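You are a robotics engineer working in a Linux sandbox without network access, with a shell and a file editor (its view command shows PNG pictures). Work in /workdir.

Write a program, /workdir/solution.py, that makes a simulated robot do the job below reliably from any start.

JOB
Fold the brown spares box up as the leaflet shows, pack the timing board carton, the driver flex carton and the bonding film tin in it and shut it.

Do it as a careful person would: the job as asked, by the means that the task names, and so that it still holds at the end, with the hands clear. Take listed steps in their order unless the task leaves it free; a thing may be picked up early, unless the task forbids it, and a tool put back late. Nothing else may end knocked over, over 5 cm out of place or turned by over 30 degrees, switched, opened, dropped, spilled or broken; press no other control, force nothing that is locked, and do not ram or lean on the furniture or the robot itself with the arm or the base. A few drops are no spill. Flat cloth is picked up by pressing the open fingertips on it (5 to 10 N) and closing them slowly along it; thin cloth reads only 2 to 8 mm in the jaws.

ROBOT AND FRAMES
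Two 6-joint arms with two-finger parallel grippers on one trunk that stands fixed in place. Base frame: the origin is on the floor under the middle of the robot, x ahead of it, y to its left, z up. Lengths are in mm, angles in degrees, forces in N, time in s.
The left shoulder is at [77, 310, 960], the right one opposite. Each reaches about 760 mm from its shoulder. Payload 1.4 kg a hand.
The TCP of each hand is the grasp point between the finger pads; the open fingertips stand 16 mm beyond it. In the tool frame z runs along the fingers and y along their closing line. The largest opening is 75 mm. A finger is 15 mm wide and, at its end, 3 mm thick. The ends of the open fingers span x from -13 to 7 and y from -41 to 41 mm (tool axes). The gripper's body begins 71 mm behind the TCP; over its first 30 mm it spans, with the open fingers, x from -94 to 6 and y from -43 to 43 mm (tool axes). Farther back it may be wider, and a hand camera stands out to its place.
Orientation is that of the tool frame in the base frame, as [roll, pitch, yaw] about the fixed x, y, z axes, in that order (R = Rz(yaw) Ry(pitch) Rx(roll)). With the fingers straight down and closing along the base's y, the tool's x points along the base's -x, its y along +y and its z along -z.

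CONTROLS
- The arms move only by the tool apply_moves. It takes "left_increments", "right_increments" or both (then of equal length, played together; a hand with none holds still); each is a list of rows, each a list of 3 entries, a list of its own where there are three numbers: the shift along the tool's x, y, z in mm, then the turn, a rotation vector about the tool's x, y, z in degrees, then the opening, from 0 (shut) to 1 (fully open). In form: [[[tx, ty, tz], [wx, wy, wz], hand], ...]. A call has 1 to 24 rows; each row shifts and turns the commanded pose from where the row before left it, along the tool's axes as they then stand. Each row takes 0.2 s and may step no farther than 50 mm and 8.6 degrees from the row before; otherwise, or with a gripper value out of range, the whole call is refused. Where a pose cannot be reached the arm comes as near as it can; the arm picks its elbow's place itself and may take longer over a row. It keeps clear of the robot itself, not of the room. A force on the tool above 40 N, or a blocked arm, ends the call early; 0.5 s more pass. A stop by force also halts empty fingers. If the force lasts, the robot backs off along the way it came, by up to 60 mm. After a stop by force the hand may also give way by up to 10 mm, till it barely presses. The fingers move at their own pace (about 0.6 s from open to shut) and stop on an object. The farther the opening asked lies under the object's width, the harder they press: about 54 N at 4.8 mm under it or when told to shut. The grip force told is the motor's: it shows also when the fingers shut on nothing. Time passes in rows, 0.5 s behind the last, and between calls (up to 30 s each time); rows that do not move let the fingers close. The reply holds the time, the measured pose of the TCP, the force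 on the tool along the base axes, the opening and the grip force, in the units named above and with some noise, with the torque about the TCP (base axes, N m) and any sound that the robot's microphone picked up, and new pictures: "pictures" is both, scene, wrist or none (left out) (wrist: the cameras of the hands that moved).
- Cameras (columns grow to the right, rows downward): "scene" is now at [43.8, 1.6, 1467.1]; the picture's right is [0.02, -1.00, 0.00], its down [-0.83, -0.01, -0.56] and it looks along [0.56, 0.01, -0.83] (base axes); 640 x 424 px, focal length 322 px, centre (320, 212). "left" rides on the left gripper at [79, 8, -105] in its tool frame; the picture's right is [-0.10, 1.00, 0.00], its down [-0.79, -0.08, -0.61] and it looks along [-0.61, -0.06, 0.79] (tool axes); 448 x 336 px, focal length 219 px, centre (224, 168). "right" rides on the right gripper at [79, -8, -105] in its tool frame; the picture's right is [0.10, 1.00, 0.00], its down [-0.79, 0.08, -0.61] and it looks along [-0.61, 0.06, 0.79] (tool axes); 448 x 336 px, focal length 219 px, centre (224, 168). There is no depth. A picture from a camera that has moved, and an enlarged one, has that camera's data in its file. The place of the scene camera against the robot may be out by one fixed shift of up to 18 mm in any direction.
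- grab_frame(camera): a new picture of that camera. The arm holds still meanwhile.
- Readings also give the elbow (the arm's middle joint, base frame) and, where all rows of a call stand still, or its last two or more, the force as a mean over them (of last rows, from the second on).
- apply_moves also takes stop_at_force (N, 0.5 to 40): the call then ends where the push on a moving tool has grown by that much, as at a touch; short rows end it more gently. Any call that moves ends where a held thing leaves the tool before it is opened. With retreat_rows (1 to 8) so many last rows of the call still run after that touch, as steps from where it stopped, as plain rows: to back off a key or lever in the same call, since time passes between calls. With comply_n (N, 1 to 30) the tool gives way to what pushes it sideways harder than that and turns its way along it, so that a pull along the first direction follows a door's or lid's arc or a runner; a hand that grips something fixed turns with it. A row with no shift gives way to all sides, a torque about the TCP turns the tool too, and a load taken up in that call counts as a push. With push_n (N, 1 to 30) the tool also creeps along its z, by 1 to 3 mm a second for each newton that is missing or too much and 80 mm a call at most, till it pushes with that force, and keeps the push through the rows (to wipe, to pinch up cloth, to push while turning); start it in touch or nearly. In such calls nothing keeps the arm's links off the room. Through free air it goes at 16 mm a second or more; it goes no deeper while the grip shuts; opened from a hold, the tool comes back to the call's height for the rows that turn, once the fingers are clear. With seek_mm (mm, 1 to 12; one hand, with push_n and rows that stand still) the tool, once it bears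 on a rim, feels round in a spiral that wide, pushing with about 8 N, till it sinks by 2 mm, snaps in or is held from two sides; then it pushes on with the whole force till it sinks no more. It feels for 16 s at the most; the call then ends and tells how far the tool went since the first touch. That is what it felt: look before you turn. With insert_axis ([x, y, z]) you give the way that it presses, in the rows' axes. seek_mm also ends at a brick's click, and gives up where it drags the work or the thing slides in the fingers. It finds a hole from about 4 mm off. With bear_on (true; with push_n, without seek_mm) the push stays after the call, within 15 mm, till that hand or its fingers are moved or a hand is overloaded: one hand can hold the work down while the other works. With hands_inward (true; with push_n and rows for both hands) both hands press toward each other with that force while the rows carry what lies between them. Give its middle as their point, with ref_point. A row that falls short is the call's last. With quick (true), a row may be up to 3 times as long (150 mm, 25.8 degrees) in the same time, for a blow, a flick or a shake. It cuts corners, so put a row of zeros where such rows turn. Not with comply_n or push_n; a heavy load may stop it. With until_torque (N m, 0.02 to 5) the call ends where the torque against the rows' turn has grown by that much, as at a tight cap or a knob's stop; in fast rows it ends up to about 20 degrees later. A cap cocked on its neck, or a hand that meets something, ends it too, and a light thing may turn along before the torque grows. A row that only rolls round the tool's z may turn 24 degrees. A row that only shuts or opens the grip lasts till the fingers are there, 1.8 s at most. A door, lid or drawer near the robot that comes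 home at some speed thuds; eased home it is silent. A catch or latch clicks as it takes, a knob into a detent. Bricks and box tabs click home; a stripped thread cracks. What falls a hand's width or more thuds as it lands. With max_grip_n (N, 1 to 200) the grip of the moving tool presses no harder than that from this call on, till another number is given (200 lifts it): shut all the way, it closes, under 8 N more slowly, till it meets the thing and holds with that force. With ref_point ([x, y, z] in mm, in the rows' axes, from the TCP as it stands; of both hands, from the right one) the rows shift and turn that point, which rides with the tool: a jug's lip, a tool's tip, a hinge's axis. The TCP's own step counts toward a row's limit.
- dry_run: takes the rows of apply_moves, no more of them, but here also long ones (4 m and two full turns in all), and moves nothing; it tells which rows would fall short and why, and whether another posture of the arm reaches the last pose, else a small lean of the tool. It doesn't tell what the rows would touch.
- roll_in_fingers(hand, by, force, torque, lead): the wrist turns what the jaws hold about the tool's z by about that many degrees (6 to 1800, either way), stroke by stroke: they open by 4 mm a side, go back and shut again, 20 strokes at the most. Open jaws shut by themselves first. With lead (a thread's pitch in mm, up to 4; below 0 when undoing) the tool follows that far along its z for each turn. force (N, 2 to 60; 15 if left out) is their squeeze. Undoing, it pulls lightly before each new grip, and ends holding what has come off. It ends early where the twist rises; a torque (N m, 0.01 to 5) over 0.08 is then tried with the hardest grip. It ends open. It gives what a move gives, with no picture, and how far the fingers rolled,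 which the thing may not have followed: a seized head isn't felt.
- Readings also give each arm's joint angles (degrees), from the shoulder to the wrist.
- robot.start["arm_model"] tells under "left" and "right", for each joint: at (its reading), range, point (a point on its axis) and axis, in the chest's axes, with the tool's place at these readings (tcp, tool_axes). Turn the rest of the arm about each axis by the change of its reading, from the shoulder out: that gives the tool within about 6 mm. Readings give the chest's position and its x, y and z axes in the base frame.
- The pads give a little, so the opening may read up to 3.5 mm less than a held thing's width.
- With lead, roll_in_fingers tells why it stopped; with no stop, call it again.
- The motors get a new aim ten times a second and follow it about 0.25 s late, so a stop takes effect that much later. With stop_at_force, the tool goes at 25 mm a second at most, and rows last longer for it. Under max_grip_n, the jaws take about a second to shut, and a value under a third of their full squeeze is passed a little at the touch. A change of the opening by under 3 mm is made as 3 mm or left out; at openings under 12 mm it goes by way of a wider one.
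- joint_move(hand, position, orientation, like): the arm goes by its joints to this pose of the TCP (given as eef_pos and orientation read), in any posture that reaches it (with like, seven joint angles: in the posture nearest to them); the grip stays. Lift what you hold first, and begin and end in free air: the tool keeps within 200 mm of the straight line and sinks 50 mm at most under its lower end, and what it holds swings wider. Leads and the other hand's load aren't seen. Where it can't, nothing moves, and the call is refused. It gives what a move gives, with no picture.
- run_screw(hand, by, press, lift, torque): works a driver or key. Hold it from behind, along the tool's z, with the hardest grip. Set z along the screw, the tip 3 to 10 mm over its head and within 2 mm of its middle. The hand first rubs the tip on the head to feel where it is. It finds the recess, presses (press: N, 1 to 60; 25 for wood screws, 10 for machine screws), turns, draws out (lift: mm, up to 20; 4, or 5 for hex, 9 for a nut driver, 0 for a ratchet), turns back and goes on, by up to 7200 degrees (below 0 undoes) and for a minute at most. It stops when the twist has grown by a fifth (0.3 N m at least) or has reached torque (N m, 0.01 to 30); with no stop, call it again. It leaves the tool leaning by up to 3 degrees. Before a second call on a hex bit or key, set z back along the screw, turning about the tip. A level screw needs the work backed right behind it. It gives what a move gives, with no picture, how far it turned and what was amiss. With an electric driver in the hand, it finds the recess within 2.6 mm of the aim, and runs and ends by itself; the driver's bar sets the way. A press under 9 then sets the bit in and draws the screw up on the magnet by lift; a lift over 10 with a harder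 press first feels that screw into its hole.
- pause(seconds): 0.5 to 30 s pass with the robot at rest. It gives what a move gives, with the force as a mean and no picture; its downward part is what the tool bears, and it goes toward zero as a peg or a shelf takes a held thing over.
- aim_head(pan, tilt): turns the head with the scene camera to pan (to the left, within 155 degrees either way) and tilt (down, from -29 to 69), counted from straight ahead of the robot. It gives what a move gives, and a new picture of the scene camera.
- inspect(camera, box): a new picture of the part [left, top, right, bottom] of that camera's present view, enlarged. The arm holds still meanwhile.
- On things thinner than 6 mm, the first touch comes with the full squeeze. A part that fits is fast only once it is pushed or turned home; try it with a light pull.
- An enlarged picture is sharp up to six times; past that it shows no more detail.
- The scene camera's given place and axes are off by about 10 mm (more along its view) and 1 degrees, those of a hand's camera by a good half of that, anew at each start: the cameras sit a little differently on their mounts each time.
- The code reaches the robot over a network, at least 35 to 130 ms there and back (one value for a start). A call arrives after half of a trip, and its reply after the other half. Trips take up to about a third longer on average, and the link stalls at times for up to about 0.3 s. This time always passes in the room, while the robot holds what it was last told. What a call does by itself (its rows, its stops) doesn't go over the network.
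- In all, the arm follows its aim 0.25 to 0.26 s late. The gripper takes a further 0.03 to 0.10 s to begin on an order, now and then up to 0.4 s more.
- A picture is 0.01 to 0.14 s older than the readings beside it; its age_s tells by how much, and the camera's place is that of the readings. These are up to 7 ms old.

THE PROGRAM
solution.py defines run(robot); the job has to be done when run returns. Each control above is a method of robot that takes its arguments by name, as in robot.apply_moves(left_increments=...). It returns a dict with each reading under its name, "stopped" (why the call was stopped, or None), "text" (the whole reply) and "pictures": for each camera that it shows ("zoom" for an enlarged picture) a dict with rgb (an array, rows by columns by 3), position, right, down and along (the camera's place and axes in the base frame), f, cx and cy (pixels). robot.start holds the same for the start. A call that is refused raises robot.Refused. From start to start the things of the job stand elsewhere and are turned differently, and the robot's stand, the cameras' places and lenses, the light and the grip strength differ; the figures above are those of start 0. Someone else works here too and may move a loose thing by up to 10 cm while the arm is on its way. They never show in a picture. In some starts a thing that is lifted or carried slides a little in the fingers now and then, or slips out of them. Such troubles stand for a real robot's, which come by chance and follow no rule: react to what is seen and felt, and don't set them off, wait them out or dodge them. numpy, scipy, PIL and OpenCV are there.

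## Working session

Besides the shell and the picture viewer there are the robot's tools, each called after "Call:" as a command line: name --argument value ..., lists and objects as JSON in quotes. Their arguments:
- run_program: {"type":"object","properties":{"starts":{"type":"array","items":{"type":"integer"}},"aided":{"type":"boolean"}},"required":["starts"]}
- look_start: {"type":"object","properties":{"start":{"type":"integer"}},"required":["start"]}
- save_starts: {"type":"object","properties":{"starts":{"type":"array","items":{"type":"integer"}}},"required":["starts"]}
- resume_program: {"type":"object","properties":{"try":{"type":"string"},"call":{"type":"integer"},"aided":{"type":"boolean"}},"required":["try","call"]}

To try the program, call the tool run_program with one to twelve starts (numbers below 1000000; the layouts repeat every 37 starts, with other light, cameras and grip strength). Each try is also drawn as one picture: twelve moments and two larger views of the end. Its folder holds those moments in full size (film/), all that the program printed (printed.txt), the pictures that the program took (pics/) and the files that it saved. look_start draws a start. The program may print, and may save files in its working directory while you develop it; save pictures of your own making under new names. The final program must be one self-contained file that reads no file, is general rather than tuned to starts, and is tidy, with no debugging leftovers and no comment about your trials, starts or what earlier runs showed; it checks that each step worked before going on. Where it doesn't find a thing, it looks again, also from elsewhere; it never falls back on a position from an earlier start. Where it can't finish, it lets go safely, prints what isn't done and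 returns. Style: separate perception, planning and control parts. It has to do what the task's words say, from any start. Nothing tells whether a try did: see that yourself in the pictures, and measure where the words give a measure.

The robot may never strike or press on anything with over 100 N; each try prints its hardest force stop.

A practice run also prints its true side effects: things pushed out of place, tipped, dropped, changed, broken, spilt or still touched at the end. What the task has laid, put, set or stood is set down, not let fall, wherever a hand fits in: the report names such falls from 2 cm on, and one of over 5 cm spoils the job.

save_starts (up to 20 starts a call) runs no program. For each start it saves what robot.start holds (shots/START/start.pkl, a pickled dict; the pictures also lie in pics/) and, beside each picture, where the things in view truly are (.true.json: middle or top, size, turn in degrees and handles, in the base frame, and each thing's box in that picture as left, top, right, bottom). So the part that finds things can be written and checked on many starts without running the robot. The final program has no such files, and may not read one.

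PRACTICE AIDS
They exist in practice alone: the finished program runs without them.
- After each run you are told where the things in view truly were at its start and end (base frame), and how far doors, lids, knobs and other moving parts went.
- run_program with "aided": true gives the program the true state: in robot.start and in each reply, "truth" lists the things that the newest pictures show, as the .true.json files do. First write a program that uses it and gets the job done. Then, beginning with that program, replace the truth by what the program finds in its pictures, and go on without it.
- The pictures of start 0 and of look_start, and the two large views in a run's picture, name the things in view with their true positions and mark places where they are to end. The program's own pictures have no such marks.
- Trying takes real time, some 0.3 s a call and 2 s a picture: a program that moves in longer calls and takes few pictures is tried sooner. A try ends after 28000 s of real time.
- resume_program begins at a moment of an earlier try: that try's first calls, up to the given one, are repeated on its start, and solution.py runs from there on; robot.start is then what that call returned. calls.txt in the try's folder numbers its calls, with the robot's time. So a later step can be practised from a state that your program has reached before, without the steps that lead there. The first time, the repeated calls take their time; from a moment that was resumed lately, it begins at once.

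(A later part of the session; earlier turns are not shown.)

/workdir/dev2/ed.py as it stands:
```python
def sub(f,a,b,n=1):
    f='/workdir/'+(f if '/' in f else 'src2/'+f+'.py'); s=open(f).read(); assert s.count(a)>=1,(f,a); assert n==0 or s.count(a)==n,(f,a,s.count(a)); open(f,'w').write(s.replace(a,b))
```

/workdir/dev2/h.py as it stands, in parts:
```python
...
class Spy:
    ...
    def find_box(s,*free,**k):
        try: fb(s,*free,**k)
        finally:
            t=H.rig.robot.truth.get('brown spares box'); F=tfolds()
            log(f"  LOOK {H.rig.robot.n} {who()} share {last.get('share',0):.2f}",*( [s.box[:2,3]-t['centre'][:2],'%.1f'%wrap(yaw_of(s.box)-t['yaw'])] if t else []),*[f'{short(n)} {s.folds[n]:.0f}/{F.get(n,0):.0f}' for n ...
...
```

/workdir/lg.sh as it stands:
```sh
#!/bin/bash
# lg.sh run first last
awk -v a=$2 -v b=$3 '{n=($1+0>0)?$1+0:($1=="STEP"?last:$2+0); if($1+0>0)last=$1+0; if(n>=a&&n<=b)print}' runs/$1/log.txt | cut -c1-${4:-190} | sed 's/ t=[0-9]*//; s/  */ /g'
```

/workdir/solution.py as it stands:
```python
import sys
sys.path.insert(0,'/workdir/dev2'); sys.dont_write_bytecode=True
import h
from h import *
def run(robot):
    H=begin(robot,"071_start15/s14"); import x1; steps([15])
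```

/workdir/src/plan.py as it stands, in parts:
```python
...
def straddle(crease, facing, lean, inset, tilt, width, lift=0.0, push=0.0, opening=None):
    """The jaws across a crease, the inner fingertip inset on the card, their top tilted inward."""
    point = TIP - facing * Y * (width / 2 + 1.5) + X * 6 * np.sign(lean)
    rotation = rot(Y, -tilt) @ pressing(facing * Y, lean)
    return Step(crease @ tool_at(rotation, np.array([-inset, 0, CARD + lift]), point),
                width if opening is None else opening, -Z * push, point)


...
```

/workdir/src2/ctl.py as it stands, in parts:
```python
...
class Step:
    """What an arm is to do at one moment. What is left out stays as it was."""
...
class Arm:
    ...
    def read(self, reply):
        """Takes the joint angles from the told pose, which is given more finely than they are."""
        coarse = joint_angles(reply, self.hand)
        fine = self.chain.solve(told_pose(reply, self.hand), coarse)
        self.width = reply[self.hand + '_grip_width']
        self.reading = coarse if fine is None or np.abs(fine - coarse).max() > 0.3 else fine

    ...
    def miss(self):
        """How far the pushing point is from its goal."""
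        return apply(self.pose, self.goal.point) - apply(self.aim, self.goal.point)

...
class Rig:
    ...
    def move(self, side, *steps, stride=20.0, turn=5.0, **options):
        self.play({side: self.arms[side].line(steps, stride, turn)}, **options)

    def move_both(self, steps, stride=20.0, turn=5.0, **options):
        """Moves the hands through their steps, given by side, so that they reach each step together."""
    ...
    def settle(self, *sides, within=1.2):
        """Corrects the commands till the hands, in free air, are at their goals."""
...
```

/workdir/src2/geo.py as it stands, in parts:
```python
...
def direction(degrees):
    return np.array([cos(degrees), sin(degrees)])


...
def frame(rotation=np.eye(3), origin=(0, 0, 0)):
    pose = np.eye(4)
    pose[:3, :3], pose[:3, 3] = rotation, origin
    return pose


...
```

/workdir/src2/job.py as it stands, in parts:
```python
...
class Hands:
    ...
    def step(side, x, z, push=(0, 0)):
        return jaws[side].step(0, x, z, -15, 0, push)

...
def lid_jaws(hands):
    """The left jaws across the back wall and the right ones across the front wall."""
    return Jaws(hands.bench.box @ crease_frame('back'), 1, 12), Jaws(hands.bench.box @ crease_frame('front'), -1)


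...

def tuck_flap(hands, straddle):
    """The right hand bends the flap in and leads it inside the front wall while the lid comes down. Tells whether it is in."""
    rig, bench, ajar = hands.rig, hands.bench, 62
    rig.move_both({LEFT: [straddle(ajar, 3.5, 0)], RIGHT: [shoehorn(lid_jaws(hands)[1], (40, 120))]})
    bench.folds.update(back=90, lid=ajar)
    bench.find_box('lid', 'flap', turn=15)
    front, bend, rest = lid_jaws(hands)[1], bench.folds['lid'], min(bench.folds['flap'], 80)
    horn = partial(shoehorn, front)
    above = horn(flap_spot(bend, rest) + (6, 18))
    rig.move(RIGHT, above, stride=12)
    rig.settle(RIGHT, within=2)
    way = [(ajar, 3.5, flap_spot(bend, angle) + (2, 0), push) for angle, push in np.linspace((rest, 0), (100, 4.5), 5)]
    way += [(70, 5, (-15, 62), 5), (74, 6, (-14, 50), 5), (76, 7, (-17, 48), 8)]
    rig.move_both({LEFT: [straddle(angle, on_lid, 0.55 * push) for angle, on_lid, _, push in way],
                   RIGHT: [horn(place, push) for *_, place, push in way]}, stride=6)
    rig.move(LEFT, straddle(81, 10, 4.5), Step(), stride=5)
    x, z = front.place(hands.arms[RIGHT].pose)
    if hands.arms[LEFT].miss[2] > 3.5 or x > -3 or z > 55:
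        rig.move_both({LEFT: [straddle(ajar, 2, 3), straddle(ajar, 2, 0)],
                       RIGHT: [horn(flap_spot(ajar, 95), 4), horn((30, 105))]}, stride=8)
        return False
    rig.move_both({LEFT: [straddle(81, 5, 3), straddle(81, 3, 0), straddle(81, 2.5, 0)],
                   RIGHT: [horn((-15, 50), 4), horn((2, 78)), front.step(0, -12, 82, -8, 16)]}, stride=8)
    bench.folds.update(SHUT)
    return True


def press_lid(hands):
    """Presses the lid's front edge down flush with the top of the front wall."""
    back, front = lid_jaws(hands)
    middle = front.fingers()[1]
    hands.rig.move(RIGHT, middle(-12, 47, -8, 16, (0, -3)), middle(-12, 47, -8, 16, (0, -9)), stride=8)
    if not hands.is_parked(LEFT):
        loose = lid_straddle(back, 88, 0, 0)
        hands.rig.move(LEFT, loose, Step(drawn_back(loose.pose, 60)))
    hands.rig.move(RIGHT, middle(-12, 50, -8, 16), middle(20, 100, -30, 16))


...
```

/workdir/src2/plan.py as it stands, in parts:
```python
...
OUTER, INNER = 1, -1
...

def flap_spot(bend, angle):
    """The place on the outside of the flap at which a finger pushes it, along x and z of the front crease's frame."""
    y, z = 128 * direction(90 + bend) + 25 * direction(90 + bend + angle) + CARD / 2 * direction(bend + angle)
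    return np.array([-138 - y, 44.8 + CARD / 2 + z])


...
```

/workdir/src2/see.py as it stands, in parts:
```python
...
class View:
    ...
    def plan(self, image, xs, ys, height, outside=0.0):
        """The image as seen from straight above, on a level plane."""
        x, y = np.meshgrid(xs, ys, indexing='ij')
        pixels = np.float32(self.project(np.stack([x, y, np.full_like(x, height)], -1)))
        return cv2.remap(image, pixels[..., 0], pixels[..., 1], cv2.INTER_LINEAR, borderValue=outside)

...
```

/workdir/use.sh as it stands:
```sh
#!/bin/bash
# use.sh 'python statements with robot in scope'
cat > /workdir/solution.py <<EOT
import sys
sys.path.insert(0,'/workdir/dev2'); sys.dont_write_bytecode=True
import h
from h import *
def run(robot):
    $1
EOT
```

View /workdir/tmp/m.png

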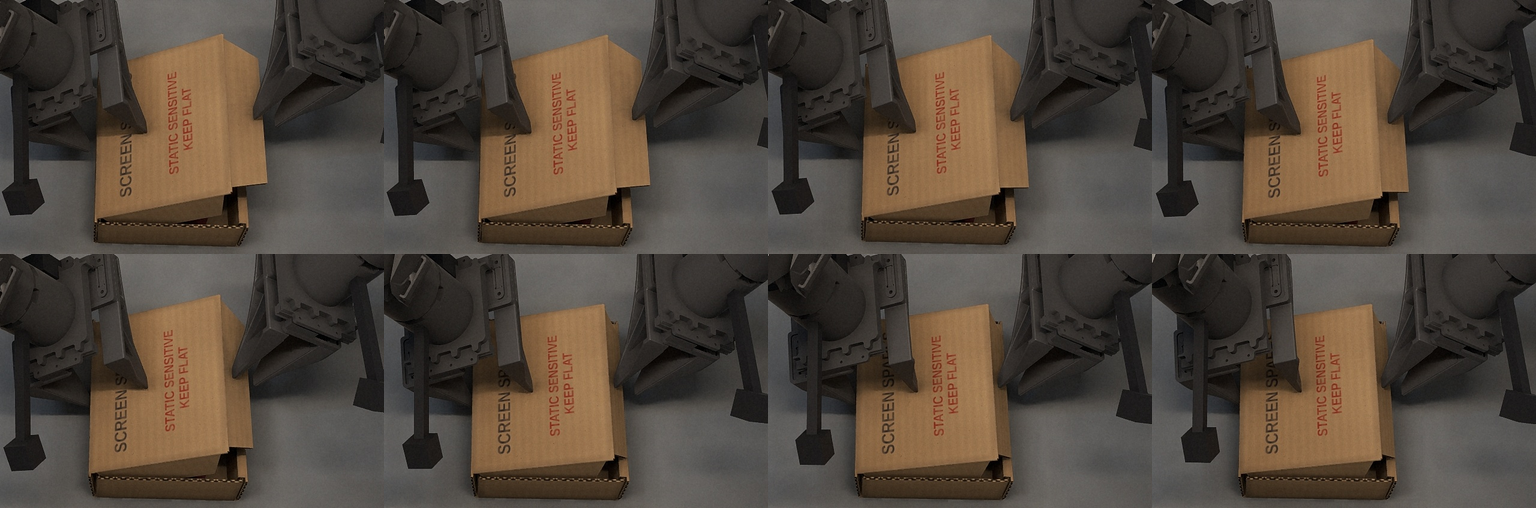

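```bash
cd /workdir/dev2; python3 - <<'E'
from ed import sub
s=open('../src2/plan.py').read()
a=s.index('def flap_spot'); b=s.index('# ====',a)
s=s[:a]+'''def flap_edge(bend, angle):
    """The place of the flap's free edge, along x and z of the front crease's frame."""
    y, z = 128 * direction(90 + bend) + 37 * direction(90 + bend + angle) + CARD / 2 * direction(bend + angle)
    return np.array([-138 - y, 44.8 + CARD / 2 + z])


def shoehorn(jaws, place, push=0, tilt=-28):
    """One steep finger for the flap to slide on. With the other finger outside the front wall, it ends inside that wall."""
    return jaws.step(INNER, *place, tilt, 21, (-push, 0))


'''+s[b:]
open('../src2/plan.py','w').write(s)
s=open('../src2/job.py').read()
a=s.index('def tuck_flap'); b=s.index('def press_lid',a)
s=s[:a]+'''def tuck_flap(hands, straddle):
    """The right hand bends the flap in and leads it inside the front wall while the lid comes down. Tells whether it is in."""
    rig, bench, ajar = hands.rig, hands.bench, 62
    rig.move_both({LEFT: [straddle(ajar, 3.5, 0)], RIGHT: [shoehorn(lid_jaws(hands)[1], (45, 95), 0, -10)]})
    bench.folds.update(back=90, lid=ajar)
    bench.find_box('lid', 'flap', turn=15)
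    front, bend, rest = lid_jaws(hands)[1], bench.folds['lid'], min(bench.folds['flap'], 80)
    horn = partial(shoehorn, front)
    rig.move(RIGHT, horn(flap_edge(bend, rest) + (12, -9), 0, -10), stride=12)
    rig.settle(RIGHT, within=2)
    way = [(ajar, 3.5, flap_edge(bend, angle) + (out, -9), push, tilt)
           for angle, out, push, tilt in np.linspace((rest, 3, 1, -10), (115, 0, 7, -28), 6)]
    way += [(70, 5, (-18, 53), 7, -28), (74, 6, (-16, 49), 7, -28), (76, 7, (-17, 48), 8, -28)]
    for angle, on_lid, place, push, tilt in way:
        rig.move_both({LEFT: [straddle(angle, on_lid, 0.55 * push)], RIGHT: [horn(place, push, tilt)]}, stride=6)
    rig.move(LEFT, straddle(81, 10, 4.5), Step(), stride=5)
    if hands.arms[LEFT].miss[2] > 3.5 or hands.arms[RIGHT].miss[2] > 5 or front.place(hands.arms[RIGHT].pose)[0] > -3:
        rig.move_both({LEFT: [straddle(ajar, 2, 3), straddle(ajar, 2, 0)],
                       RIGHT: [horn((-15, 70), 4), horn((45, 95))]}, stride=8)
        return False
    rig.move_both({LEFT: [straddle(81, 5, 3), straddle(81, 3, 0), straddle(81, 2.5, 0)],
                   RIGHT: [horn((-15, 50), 4), horn((2, 78)), front.step(0, -12, 82, -8, 16)]}, stride=8)
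    bench.folds.update(SHUT)
    return True


'''+s[b:]
open('../src2/job.py','w').write(s)
E
cd ..; ./use.sh 'H=begin(robot,"071_start15/s14"); job.TRIES=1; steps([15])'
```

```text
(no output)
```

Call:
resume_program --try "071_start15" --call 406 --aided true

```text
start 15: the program ran to its end; ended at 830 s after 71 calls; force stops 0; side effects: spares lid is still touched; picture: runs/075_start15/film.png
truly, at the start (base frame, mm): brown spares box middle [364.0, 15.0, 741.0], turned -115.0 degrees; timing board carton middle [358.0, 327.0, 749.0], turned 93.0 degrees; brown spares box inside top [365.0, 15.0, 743.0], turned -115.0 degrees; driver flex carton middle [248.0, -142.0, 749.0], turned -71.0 degrees; bonding film tin middle [378.0, -175.0, 749.0], turned -90.0 degrees; brown spares box left front ear middle [324.0, 154.0, 741.0], turned to -0.0 degrees (shut 90.0, open 0.0); brown spares box left side middle [410.0, 114.0, 741.0], turned to 0.0 degrees (shut 90.0, open 0.0); brown spares box front wall middle [280.0, 54.0, 741.0], turned to -0.0 degrees (shut 90.0, open 0.0); brown spares box wall top middle [257.0, 65.0, 741.0], turned to -0.0 degrees (shut 90.0, open 0.0); brown spares box inner wall middle [234.0, 76.0, 741.0], turned to 0.0 degrees (shut 90.0, open 0.0); brown spares box left back ear middle [492.0, 76.0, 741.0], turned to 0.0 degrees (shut 90.0, open 0.0); brown spares box right side middle [318.0, -84.0, 741.0], turned to 0.0 degrees (shut 90.0, open 0.0); brown spares box right front ear middle [232.0, -44.0, 741.0], turned to -0.0 degrees (shut 90.0, open 0.0); brown spares box right back ear middle [400.0, -122.0, 741.0], turned to 0.0 degrees (shut 90.0, open 0.0); brown spares box back wall middle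 [447.0, -23.0, 741.0], turned to -0.0 degrees (shut 90.0, open 0.0); brown spares box left lid wing middle [569.0, 29.0, 741.0], turned to 0.0 degrees (shut 90.0, open 0.0)
truly, at the end (base frame, mm): brown spares box middle [410.0, -105.0, 741.0], turned 1.0 degrees; timing board carton middle [366.0, -99.0, 752.0], turned 91.0 degrees; brown spares box inside top [410.0, -103.0, 743.0], turned 1.0 degrees; driver flex carton middle [446.0, -68.0, 752.0], turned 0.0 degrees; bonding film tin middle [445.0, -134.0, 752.0], turned -33.0 degrees; brown spares box lid middle [409.0, -19.0, 843.0], turned to 40.5 degrees (shut 90.0, open 0.0); brown spares box lid flap middle [409.0, -46.0, 907.0], turned to 81.2 degrees (shut 90.0, open 0.0); brown spares box left lid wing middle [327.0, -37.0, 843.0], turned to 89.9 degrees (shut 90.0, open 0.0); brown spares box right lid wing middle [492.0, -35.0, 843.0], turned to 89.2 degrees (shut 90.0, open 0.0); brown spares box back wall middle [409.0, -23.0, 760.0], turned to 56.8 degrees (shut 90.0, open 0.0); brown spares box left back ear middle [348.0, -39.0, 764.0], turned to 86.8 degrees (shut 90.0, open 0.0); brown spares box right back ear middle [471.0, -38.0, 764.0], turned to 89.5 degrees (shut 90.0, open 0.0); brown spares box wall top middle [411.0, -171.0, 787.0], turned to 84.0 degrees (shut 90.0, open 0.0); brown spares box front wall middle [411.0, -174.0, 764.0], turned to 89.4 degrees (shut 90.0, open 0.0); brown spares box inner wall middle [411.0, -167.0, 765.0], turned to 95.0 degrees (shut 90.0, open 0.0); brown spares box left side middle [323.0, -106.0, 764.0], turned to 89.1 degrees (shut 90.0, open 0.0)
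truly, parts that move: brown spares box left front ear turns from 90 (shut) to 0 (open) degrees: -0 at the start, -0 to 89.6 on the way, 89.6 at the end; brown spares box left side turns from 90 (shut) to 0 (open) degrees: 0 at the start, 0 to 89.2 on the way, 89.1 at the end; brown spares box front wall turns from 90 (shut) to 0 (open) degrees: -0 at the start, -0 to 90.5 on the way, 89.4 at the end; brown spares box wall top turns from 90 (shut) to 0 (open) degrees: -0 at the start, -0 to 87 on the way, 84 at the end; brown spares box inner wall turns from 90 (shut) to 0 (open) degrees: 0 at the start, 0 to 95 on the way, 95 at the end; brown spares box left back ear turns from 90 (shut) to 0 (open) degrees: 0 at the start, 0 to 90.1 on the way, 86.8 at the end; brown spares box right side turns from 90 (shut) to 0 (open) degrees: 0 at the start, 0 to 89.2 on the way, 89.1 at the end; brown spares box right front ear turns from 90 (shut) to 0 (open) degrees: -0 at the start, -0 to -0 on the way, -0 at the end
While trying to shut the box: the flap does not go in.
15 shut the box FAILED call 477 t=830 (410,-105,1) Lfe=90 Ls=89 front=89 top=84 inner=95 Lbe=87 Rs=89 Rfe=90 Rbe=90 back=57 Lw=90 Rw=89 lid=40 flap=81
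```

```bash
cd /workdir; ./lg.sh 075_start15 426 480 215 | cut -c1-215
```

```text
426 swing_lid_over:615 (413,-69,0) |r [-1 -106 53] miss[-1 -2 -2] F[-0 -1 -0] w25.0
427 tuck_flap:621 lid=61 (413,-72,0) |l [-4 22 69] miss[-4 1 -4] F[1 0 -3] w61.8 |r [-1 -116 94] miss[-1 -2 -1] F[1 0 1] w21.8
 LOOK 429 tuck_flap:623 share 0.84 [6.4 7.7] 0.8 lid 62/61 flap 50/50
430 tuck_flap:626 (413,-72,0) |r [-2 -92 83] miss[-2 -1 -1] F[2 0 -0] w21.8
431 tuck_flap:627 (413,-72,0) |r [1 -91 83] miss[1 0 -1] F[0 0 1] w21.8
432 tuck_flap:632 (413,-73,0) |l [-3 33 64] miss[-4 1 -4] F[0 -3 -2] w61.7 |r [-0 -82 83] miss[-0 -0 -1] F[2 3 1] w21.7
433 tuck_flap:632 flap=66 (413,-73,0) |l [-3 39 60] miss[-4 1 -4] F[1 -3 -4] w61.6 |r [0 -77 76] miss[0 0 -1] F[-0 2 -1] w21.7
434 tuck_flap:632 flap=81 (413,-73,0) |l [-3 44 57] miss[-5 1 -4] F[-1 -4 -4] w61.6 |r [0 -69 69] miss[0 2 -2] F[2 2 0] w21.6
435 tuck_flap:632 flap=100 (413,-73,0) |l [-3 46 55] miss[-5 0 -3] F[0 -5 -4] w61.4 |r [1 -59 64] miss[1 5 -1] F[1 3 0] w21.6
436 tuck_flap:632 lid=59 flap=122 (413,-75,0) |l [-4 48 54] miss[-5 -1 -2] F[0 -5 -3] w61.6 |r [0 -45 64] miss[0 11 2] F[0 3 -1] w21.6
437 tuck_flap:632 flap=136 (413,-76,0) |l [-4 49 52] miss[-5 -2 -2] F[0 -4 -2] w61.4 |r [1 -36 65] miss[1 11 5] F[-1 4 -1] w21.5
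438 tuck_flap:632 lid=63 flap=131 (413,-76,0) |l [-4 43 55] miss[-5 -2 2] F[1 -6 -5] w61.4 |r [1 -41 56] miss[1 10 3] F[-1 5 1] w21.5
439 tuck_flap:632 (413,-76,0) |l [-4 42 58] miss[-5 -0 5] F[3 -8 -8] w61.4 |r [1 -42 54] miss[1 11 5] F[0 4 -0] w21.1
440 tuck_flap:632 (413,-76,0) |l [-4 41 58] miss[-5 0 7] F[2 -11 -10] w61.3 |r [1 -42 54] miss[1 10 6] F[-0 7 -1] w21.0
441 tuck_flap:633 (413,-76,0) |l [-3 37 62] miss[-5 1 12] F[2 -11 -14] w57.8
442 tuck_flap:635 lid=55 flap=75 (411,-83,0) |l [-4 20 75] miss[-5 -5 1] F[-1 -0 -1] w61.0 |r [-2 -112 96] miss[-2 2 1] F[1 -0 0] w21.8
443 tuck_flap:621 back=89 (411,-83,0) |l [-5 22 73] miss[-6 -4 -1] F[-0 -0 -1] w61.0 |r [0 -115 95] miss[0 -1 -0] F[2 0 1] w21.8
 LOOK 445 tuck_flap:623 share 0.90 [7. 8.3] 1.2 lid 56/56 flap 76/75
446 tuck_flap:626 (411,-83,0) |r [-0 -78 84] miss[-0 -0 -1] F[2 2 0] w21.8
447 tuck_flap:632 (411,-83,0) |l [-2 39 68] miss[-6 -3 -1] F[1 -1 -0] w61.0 |r [0 -67 83] miss[0 1 -2] F[0 2 -1] w21.8
448 tuck_flap:632 flap=88 (411,-83,0) |l [-3 44 64] miss[-6 -4 -0] F[-0 -1 -2] w61.0 |r [1 -62 79] miss[1 3 -3] F[-2 1 0] w21.8
449 tuck_flap:632 flap=99 (411,-83,0) |l [-3 49 61] miss[-6 -4 0] F[0 -3 -3] w61.0 |r [1 -54 77] miss[1 6 -2] F[-1 2 0] w21.7
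450 tuck_flap:632 lid=51 flap=112 (411,-84,0) |l [-3 52 59] miss[-6 -4 1] F[-1 -3 -3] w61.0 |r [1 -45 77] miss[1 10 1] F[-1 3 0] w21.7
451 tuck_flap:632 flap=126 (411,-85,0) |l [-3 55 58] miss[-7 -5 2] F[-0 -3 -2] w61.0 |r [0 -35 77] miss[0 14 3] F[2 1 0] w21.7
452 tuck_flap:632 lid=49 flap=140 (411,-87,0) |l [-4 56 57] miss[-7 -6 3] F[1 -3 -1] w60.8 |r [0 -26 79] miss[0 18 7] F[-2 2 -1] w21.7
453 tuck_flap:632 lid=59 flap=135 (411,-88,0) |l [-3 47 56] miss[-7 -9 2] F[2 -6 -4] w60.8 |r [1 -37 61] miss[1 14 8] F[-1 4 -1] w21.6
454 tuck_flap:632 lid=62 flap=132 (411,-88,0) |l [-3 44 56] miss[-6 -8 4] F[2 -6 -7] w60.8 |r [1 -40 55] miss[1 13 6] F[-0 5 0] w21.4
455 tuck_flap:632 lid=64 (411,-88,0) |l [-3 44 57] miss[-7 -7 5] F[3 -8 -8] w60.7 |r [1 -40 53] miss[1 12 5] F[-1 7 -0] w21.4
456 tuck_flap:633 flap=131 (411,-88,0) |l [-3 40 60] miss[-6 -7 10] F[2 -8 -13] w57.5
457 tuck_flap:635 back=87 lid=53 flap=78 (411,-90,0) |l [-3 30 75] miss[-6 -5 2] F[-1 1 -0] w60.5 |r [-1 -112 96] miss[-1 2 1] F[-0 -0 1] w21.8
458 tuck_flap:621 (411,-90,0) |l [-3 31 74] miss[-6 -4 0] F[-1 0 -1] w60.5 |r [0 -115 95] miss[0 -1 -0] F[-0 -0 0] w21.8
 LOOK 460 tuck_flap:623 share 0.91 [6.8 9.2] 1.6 lid 51/53 flap 81/78
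461 tuck_flap:626 (411,-90,0) |r [-2 -73 92] miss[-2 -2 -3] F[1 -1 0] w21.8
462 tuck_flap:627 (411,-90,0) |r [1 -72 95] miss[1 -0 0] F[1 -0 0] w21.8
463 tuck_flap:632 flap=81 (411,-90,0) |l [-2 44 69] miss[-6 -5 0] F[0 -1 -2] w60.5 |r [-0 -60 96] miss[-0 2 1] F[2 1 -0] w21.8
464 tuck_flap:632 flap=93 (411,-90,0) |l [-3 50 65] miss[-6 -4 1] F[-2 -1 -2] w60.5 |r [0 -53 92] miss[0 5 1] F[-2 1 -1] w21.8
465 tuck_flap:632 lid=51 flap=104 (411,-90,0) |l [-2 55 61] miss[-6 -4 1] F[-0 -2 -2] w60.5 |r [0 -47 88] miss[0 8 0] F[-1 1 -0] w21.7
466 tuck_flap:632 lid=48 flap=116 (411,-91,0) |l [-2 58 60] miss[-6 -4 2] F[-2 -4 -3] w60.4 |r [0 -39 88] miss[0 12 3] F[-0 3 -0] w21.7
467 tuck_flap:632 flap=129 (411,-92,0) |l [-2 60 58] miss[-6 -5 2] F[1 -3 -1] w60.4 |r [0 -30 88] miss[0 15 5] F[1 1 1] w21.7
468 tuck_flap:632 flap=143 (411,-93,0) |l [-2 61 57] miss[-7 -6 3] F[-1 -3 -1] w60.2 |r [1 -21 90] miss[1 20 8] F[-2 2 -1] w21.7
469 tuck_flap:632 lid=63 flap=136 (410,-93,0) |l [-2 52 53] miss[-6 -9 -0] F[-0 -5 -4] w60.4 |r [0 -35 63] miss[0 16 10] F[0 4 -1] w21.6
470 tuck_flap:632 lid=66 flap=133 (410,-93,0) |l [-2 49 55] miss[-6 -9 2] F[-1 -5 -6] w60.4 |r [1 -39 57] miss[1 14 8] F[-1 5 -1] w21.5
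471 tuck_flap:632 lid=69 (410,-93,0) |l [-2 50 54] miss[-6 -8 3] F[2 -8 -8] w60.2 |r [1 -38 55] miss[1 14 7] F[-1 7 0] w21.4
472 tuck_flap:633 flap=131 (411,-93,0) |l [-2 47 58] miss[-6 -6 8] F[1 -7 -12] w60.2
473 tuck_flap:635 back=85 lid=55 flap=81 (411,-95,0) |l [-2 35 74] miss[-6 -6 1] F[-2 0 0] w60.5 |r [-1 -110 96] miss[-1 4 1] F[-1 -0 1] w21.8
474 back_off:96 back=81 lid=51 (411,-101,0) |l [-1 39 76] miss[-4 -2 3] F[-1 1 1] w74.5
475 back_off:97 Lbe=87 back=57 lid=40 (410,-105,1) |l [-9 76 120] miss[-1 -1 -1] F[-1 1 -0] w74.5
476 back_off:96 (410,-105,1) |r [-1 -110 96] miss[-1 4 1] F[0 -1 1] w35.9
477 back_off:97 (410,-105,1) |r [-2 -143 148] miss[-2 -1 -0] F[-1 0 1] w35.9
STEP 15 shut the box FAILED call 477 (410,-105,1) Lfe=90 Ls=89 front=89 top=84 inner=95 Lbe=87 Rs=89 Rfe=90 Rbe=90 back=57 Lw=90 Rw=89 lid=40 flap=81
```

```bash
cd /workdir/dev2; python3 - <<'E'
from ed import sub
sub('job','''    way = [(ajar, 3.5, flap_edge(bend, angle) + (out, -9), push, tilt)
           for angle, out, push, tilt in np.linspace((rest, 3, 1, -10), (115, 0, 7, -28), 6)]
    way += [(70, 5, (-18, 53), 7, -28), (74, 6, (-16, 49), 7, -28), (76, 7, (-17, 48), 8, -28)]
    for angle, on_lid, place, push, tilt in way:
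        rig.move_both({LEFT: [straddle(angle, on_lid, 0.55 * push)], RIGHT: [horn(place, push, tilt)]}, stride=6)
''','''    last = next(angle for angle in range(130) if flap_edge(bend, angle)[0] < -10)
    way = [(flap_edge(bend, angle) + (3, -9), push, tilt)
           for angle, push, tilt in np.linspace((rest, 1, -10), (max(last, rest), 3.2, -28), 5)]
    extra = 0
    for place, push, tilt in way + [((-7, 58), 3, -28), ((-7, 53), 3, -28)]:
        rig.move_both({LEFT: [straddle(ajar, 3.5, 0.55 * push)], RIGHT: [horn(place, push + extra, tilt)]}, stride=6)
        extra = np.clip(extra + 0.15 * hands.arms[RIGHT].miss @ front.outward, -3, 3)
    way = [(ajar, 3.5, 52, 7), (70, 5, 50, 7), (76, 7, 48, 8)]
    rig.move_both({LEFT: [straddle(angle, on_lid, 0.55 * push) for angle, on_lid, _, push in way],
                   RIGHT: [horn((-17, z), push) for *_, z, push in way]}, stride=4)
''')
E
cd ..; ./use.sh 'H=begin(robot,"071_start15/s14"); job.TRIES=1; steps([15])'
```

```text
(no output)
```

Call:
resume_program --try "071_start15" --call 406 --aided true

```text
start 15: the program ran to its end; ended at 804 s after 41 calls; force stops 0; side effects: none; picture: runs/076_start15/film.png
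truly, at the start (base frame, mm): brown spares box middle [364.0, 15.0, 741.0], turned -115.0 degrees; timing board carton middle [358.0, 327.0, 749.0], turned 93.0 degrees; brown spares box inside top [365.0, 15.0, 743.0], turned -115.0 degrees; driver flex carton middle [248.0, -142.0, 749.0], turned -71.0 degrees; bonding film tin middle [378.0, -175.0, 749.0], turned -90.0 degrees; brown spares box left front ear middle [324.0, 154.0, 741.0], turned to -0.0 degrees (shut 90.0, open 0.0); brown spares box left side middle [410.0, 114.0, 741.0], turned to 0.0 degrees (shut 90.0, open 0.0); brown spares box front wall middle [280.0, 54.0, 741.0], turned to -0.0 degrees (shut 90.0, open 0.0); brown spares box wall top middle [257.0, 65.0, 741.0], turned to -0.0 degrees (shut 90.0, open 0.0); brown spares box inner wall middle [234.0, 76.0, 741.0], turned to 0.0 degrees (shut 90.0, open 0.0); brown spares box left back ear middle [492.0, 76.0, 741.0], turned to 0.0 degrees (shut 90.0, open 0.0); brown spares box right side middle [318.0, -84.0, 741.0], turned to 0.0 degrees (shut 90.0, open 0.0); brown spares box right front ear middle [232.0, -44.0, 741.0], turned to -0.0 degrees (shut 90.0, open 0.0); brown spares box right back ear middle [400.0, -122.0, 741.0], turned to 0.0 degrees (shut 90.0, open 0.0); brown spares box back wall middle [447.0, -23.0, 741.0], turned to -0.0 degrees (shut 90.0, open 0.0); brown spares box left lid wing middle [569.0, 29.0, 741.0], turned to 0.0 degrees (shut 90.0, open 0.0)
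truly, at the end (base frame, mm): brown spares box middle [413.0, -75.0, 741.0], turned -1.0 degrees; timing board carton middle [370.0, -67.0, 752.0], turned 90.0 degrees; driver flex carton middle [452.0, -40.0, 752.0], turned -2.0 degrees; brown spares box wall top middle [412.0, -141.0, 787.0], turned to 83.5 degrees (shut 90.0, open 0.0); brown spares box front wall middle [412.0, -144.0, 764.0], turned to 89.4 degrees (shut 90.0, open 0.0); brown spares box inner wall middle [412.0, -137.0, 765.0], turned to 95.6 degrees (shut 90.0, open 0.0); brown spares box lid flap middle [412.0, -132.0, 769.0], turned to 86.8 degrees (shut 90.0, open 0.0); brown spares box left side middle [327.0, -73.0, 764.0], turned to 89.2 degrees (shut 90.0, open 0.0); brown spares box left lid wing middle [331.0, -69.0, 770.0], turned to 89.9 degrees (shut 90.0, open 0.0); brown spares box lid middle [414.0, -68.0, 787.0], turned to 92.6 degrees (shut 90.0, open 0.0)
truly, parts that move: brown spares box left front ear turns from 90 (shut) to 0 (open) degrees: -0 at the start, -0 to 89.6 on the way, 89.6 at the end; brown spares box left side turns from 90 (shut) to 0 (open) degrees: 0 at the start, 0 to 89.2 on the way, 89.2 at the end; brown spares box front wall turns from 90 (shut) to 0 (open) degrees: -0 at the start, -0 to 90.5 on the way, 89.4 at the end; brown spares box wall top turns from 90 (shut) to 0 (open) degrees: -0 at the start, -0 to 87 on the way, 83.5 at the end; brown spares box inner wall turns from 90 (shut) to 0 (open) degrees: 0 at the start, 0 to 95.6 on the way, 95.6 at the end; brown spares box left back ear turns from 90 (shut) to 0 (open) degrees: 0 at the start, 0 to 90.2 on the way, 89.3 at the end; brown spares box right side turns from 90 (shut) to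 0 (open) degrees: 0 at the start, 0 to 89.2 on the way, 89.2 at the end; brown spares box right front ear turns from 90 (shut) to 0 (open) degrees: -0 at the start, -0 to -0 on the way, -0 at the end
15 shut the box call 447 t=804 (413,-75,-1) Lfe=90 Ls=89 front=89 top=84 inner=96 Lbe=89 Rs=89 Rfe=90 Rbe=89 back=87 Lw=90 Rw=89 lid=93 flap=87
```

```bash
cd /workdir; ./lg.sh 076_start15 426 480 215 | cut -c1-215
```

```text
426 swing_lid_over:615 (413,-71,-1) |r [-2 -105 52] miss[-2 -1 -3] F[1 -0 0] w24.8
427 tuck_flap:621 lid=59 (413,-77,-1) |l [-4 21 70] miss[-4 -0 -3] F[2 -1 -3] w61.7 |r [1 -116 94] miss[1 -2 -1] F[-2 -0 -0] w21.8
 LOOK 429 tuck_flap:623 share 0.88 [6.5 8.3] 0.8 lid 60/59 flap 50/50
430 tuck_flap:626 (413,-77,-1) |r [-2 -91 86] miss[-2 -2 -3] F[2 1 0] w21.8
431 tuck_flap:627 (413,-77,-1) |r [1 -88 90] miss[1 1 0] F[3 2 0] w21.8
432 tuck_flap:633 lid=60 flap=54 (413,-77,-1) |l [-6 34 64] miss[-4 -1 -4] F[-0 -1 -1] w61.6 |r [1 -81 89] miss[1 -0 -1] F[3 2 -0] w21.8
433 tuck_flap:633 flap=66 (413,-77,-1) |l [-6 37 62] miss[-5 -1 -4] F[3 -2 -3] w61.6 |r [1 -77 82] miss[1 1 -1] F[0 1 -0] w21.7
434 tuck_flap:633 flap=79 (413,-77,-1) |l [-6 39 60] miss[-5 -1 -4] F[-0 -2 -2] w61.6 |r [2 -71 75] miss[2 2 -2] F[-1 1 -2] w21.7
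435 tuck_flap:633 flap=88 (413,-77,-1) |l [-6 42 58] miss[-5 -1 -4] F[1 -2 -2] w61.6 |r [2 -66 71] miss[2 1 -1] F[-1 3 0] w21.7
436 tuck_flap:633 flap=96 (413,-77,-1) |l [-6 44 57] miss[-5 -1 -4] F[0 -4 -3] w61.4 |r [2 -62 68] miss[2 0 0] F[-0 2 -2] w21.6
437 tuck_flap:633 back=88 lid=66 flap=91 (413,-76,-1) |l [-7 43 57] miss[-5 -1 -4] F[1 -1 -2] w61.6 |r [2 -60 59] miss[2 2 1] F[-0 1 -1] w21.7
438 tuck_flap:633 flap=87 (413,-75,-1) |l [-7 42 57] miss[-5 -2 -5] F[0 -1 -1] w61.6 |r [2 -60 55] miss[2 2 2] F[-0 1 -1] w21.7
439 tuck_flap:636 back=91 flap=110 (413,-74,-1) |l [-7 42 59] miss[-5 -2 7] F[1 -8 -9] w58.0 |r [2 -48 46] miss[2 4 -2] F[-1 7 0] w21.2
440 tuck_flap:638 lid=76 flap=120 (413,-75,-1) |l [-6 35 53] miss[-4 -4 2] F[0 -5 -9] w58.6
441 tuck_flap:643 inner=96 back=87 lid=82 flap=93 (413,-75,-1) |l [-5 19 55] miss[-4 -3 -1] F[2 -1 -3] w58.4 |r [-0 -58 79] miss[-0 -1 -3] F[1 2 1] w15.5
442 press_lid:653 lid=92 flap=87 (413,-75,-1) |r [1 -58 47] miss[1 -1 -0] F[-0 0 -11] w15.4
443 press_lid:656 (413,-75,-1) |l [-15 28 105] miss[-2 1 -2] F[-2 2 0] w58.3
444 press_lid:657 (413,-75,-1) |r [-1 -91 98] miss[-1 -2 -2] F[-0 -1 -1] w15.5
445 shut_box:586 (413,-75,-1) |l [-165 512 207] miss[-3 4 3] F[-1 -1 -0] w58.3 |r [-162 -372 202] miss[-3 -0 -2] F[-2 1 1] w15.5
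 LOOK 447 shut_box:586 share 0.82 [ 6.9 11.3] 0.9 back 91/87 lid 89/93 flap 60/87
STEP 15 shut the box call 447 (413,-75,-1) Lfe=90 Ls=89 front=89 top=84 inner=96 Lbe=89 Rs=89 Rfe=90 Rbe=89 back=87 Lw=90 Rw=89 lid=93 flap=87
```

```bash
cd /workdir/dev2; python3 - <<'E'
from ed import sub
sub('job','way = [(ajar, 3.5, 52, 7), (70, 5, 50, 7), (76, 7, 48, 8)]','way = [(ajar, 3.5, 52, 6), (70, 5, 50, 6), (76, 7, 48, 6)]')
sub('job','hands.arms[LEFT].miss[2] > 3.5 or','hands.arms[LEFT].miss[2] > 6 or')
sub('job','rig.move(LEFT, straddle(81, 10, 4.5), Step(), stride=5)','rig.move(LEFT, straddle(81, 10, 3.5), Step(), stride=5)')
E
cd ..; ./use.sh 'whole(robot)'
```

```text
(no output)
```

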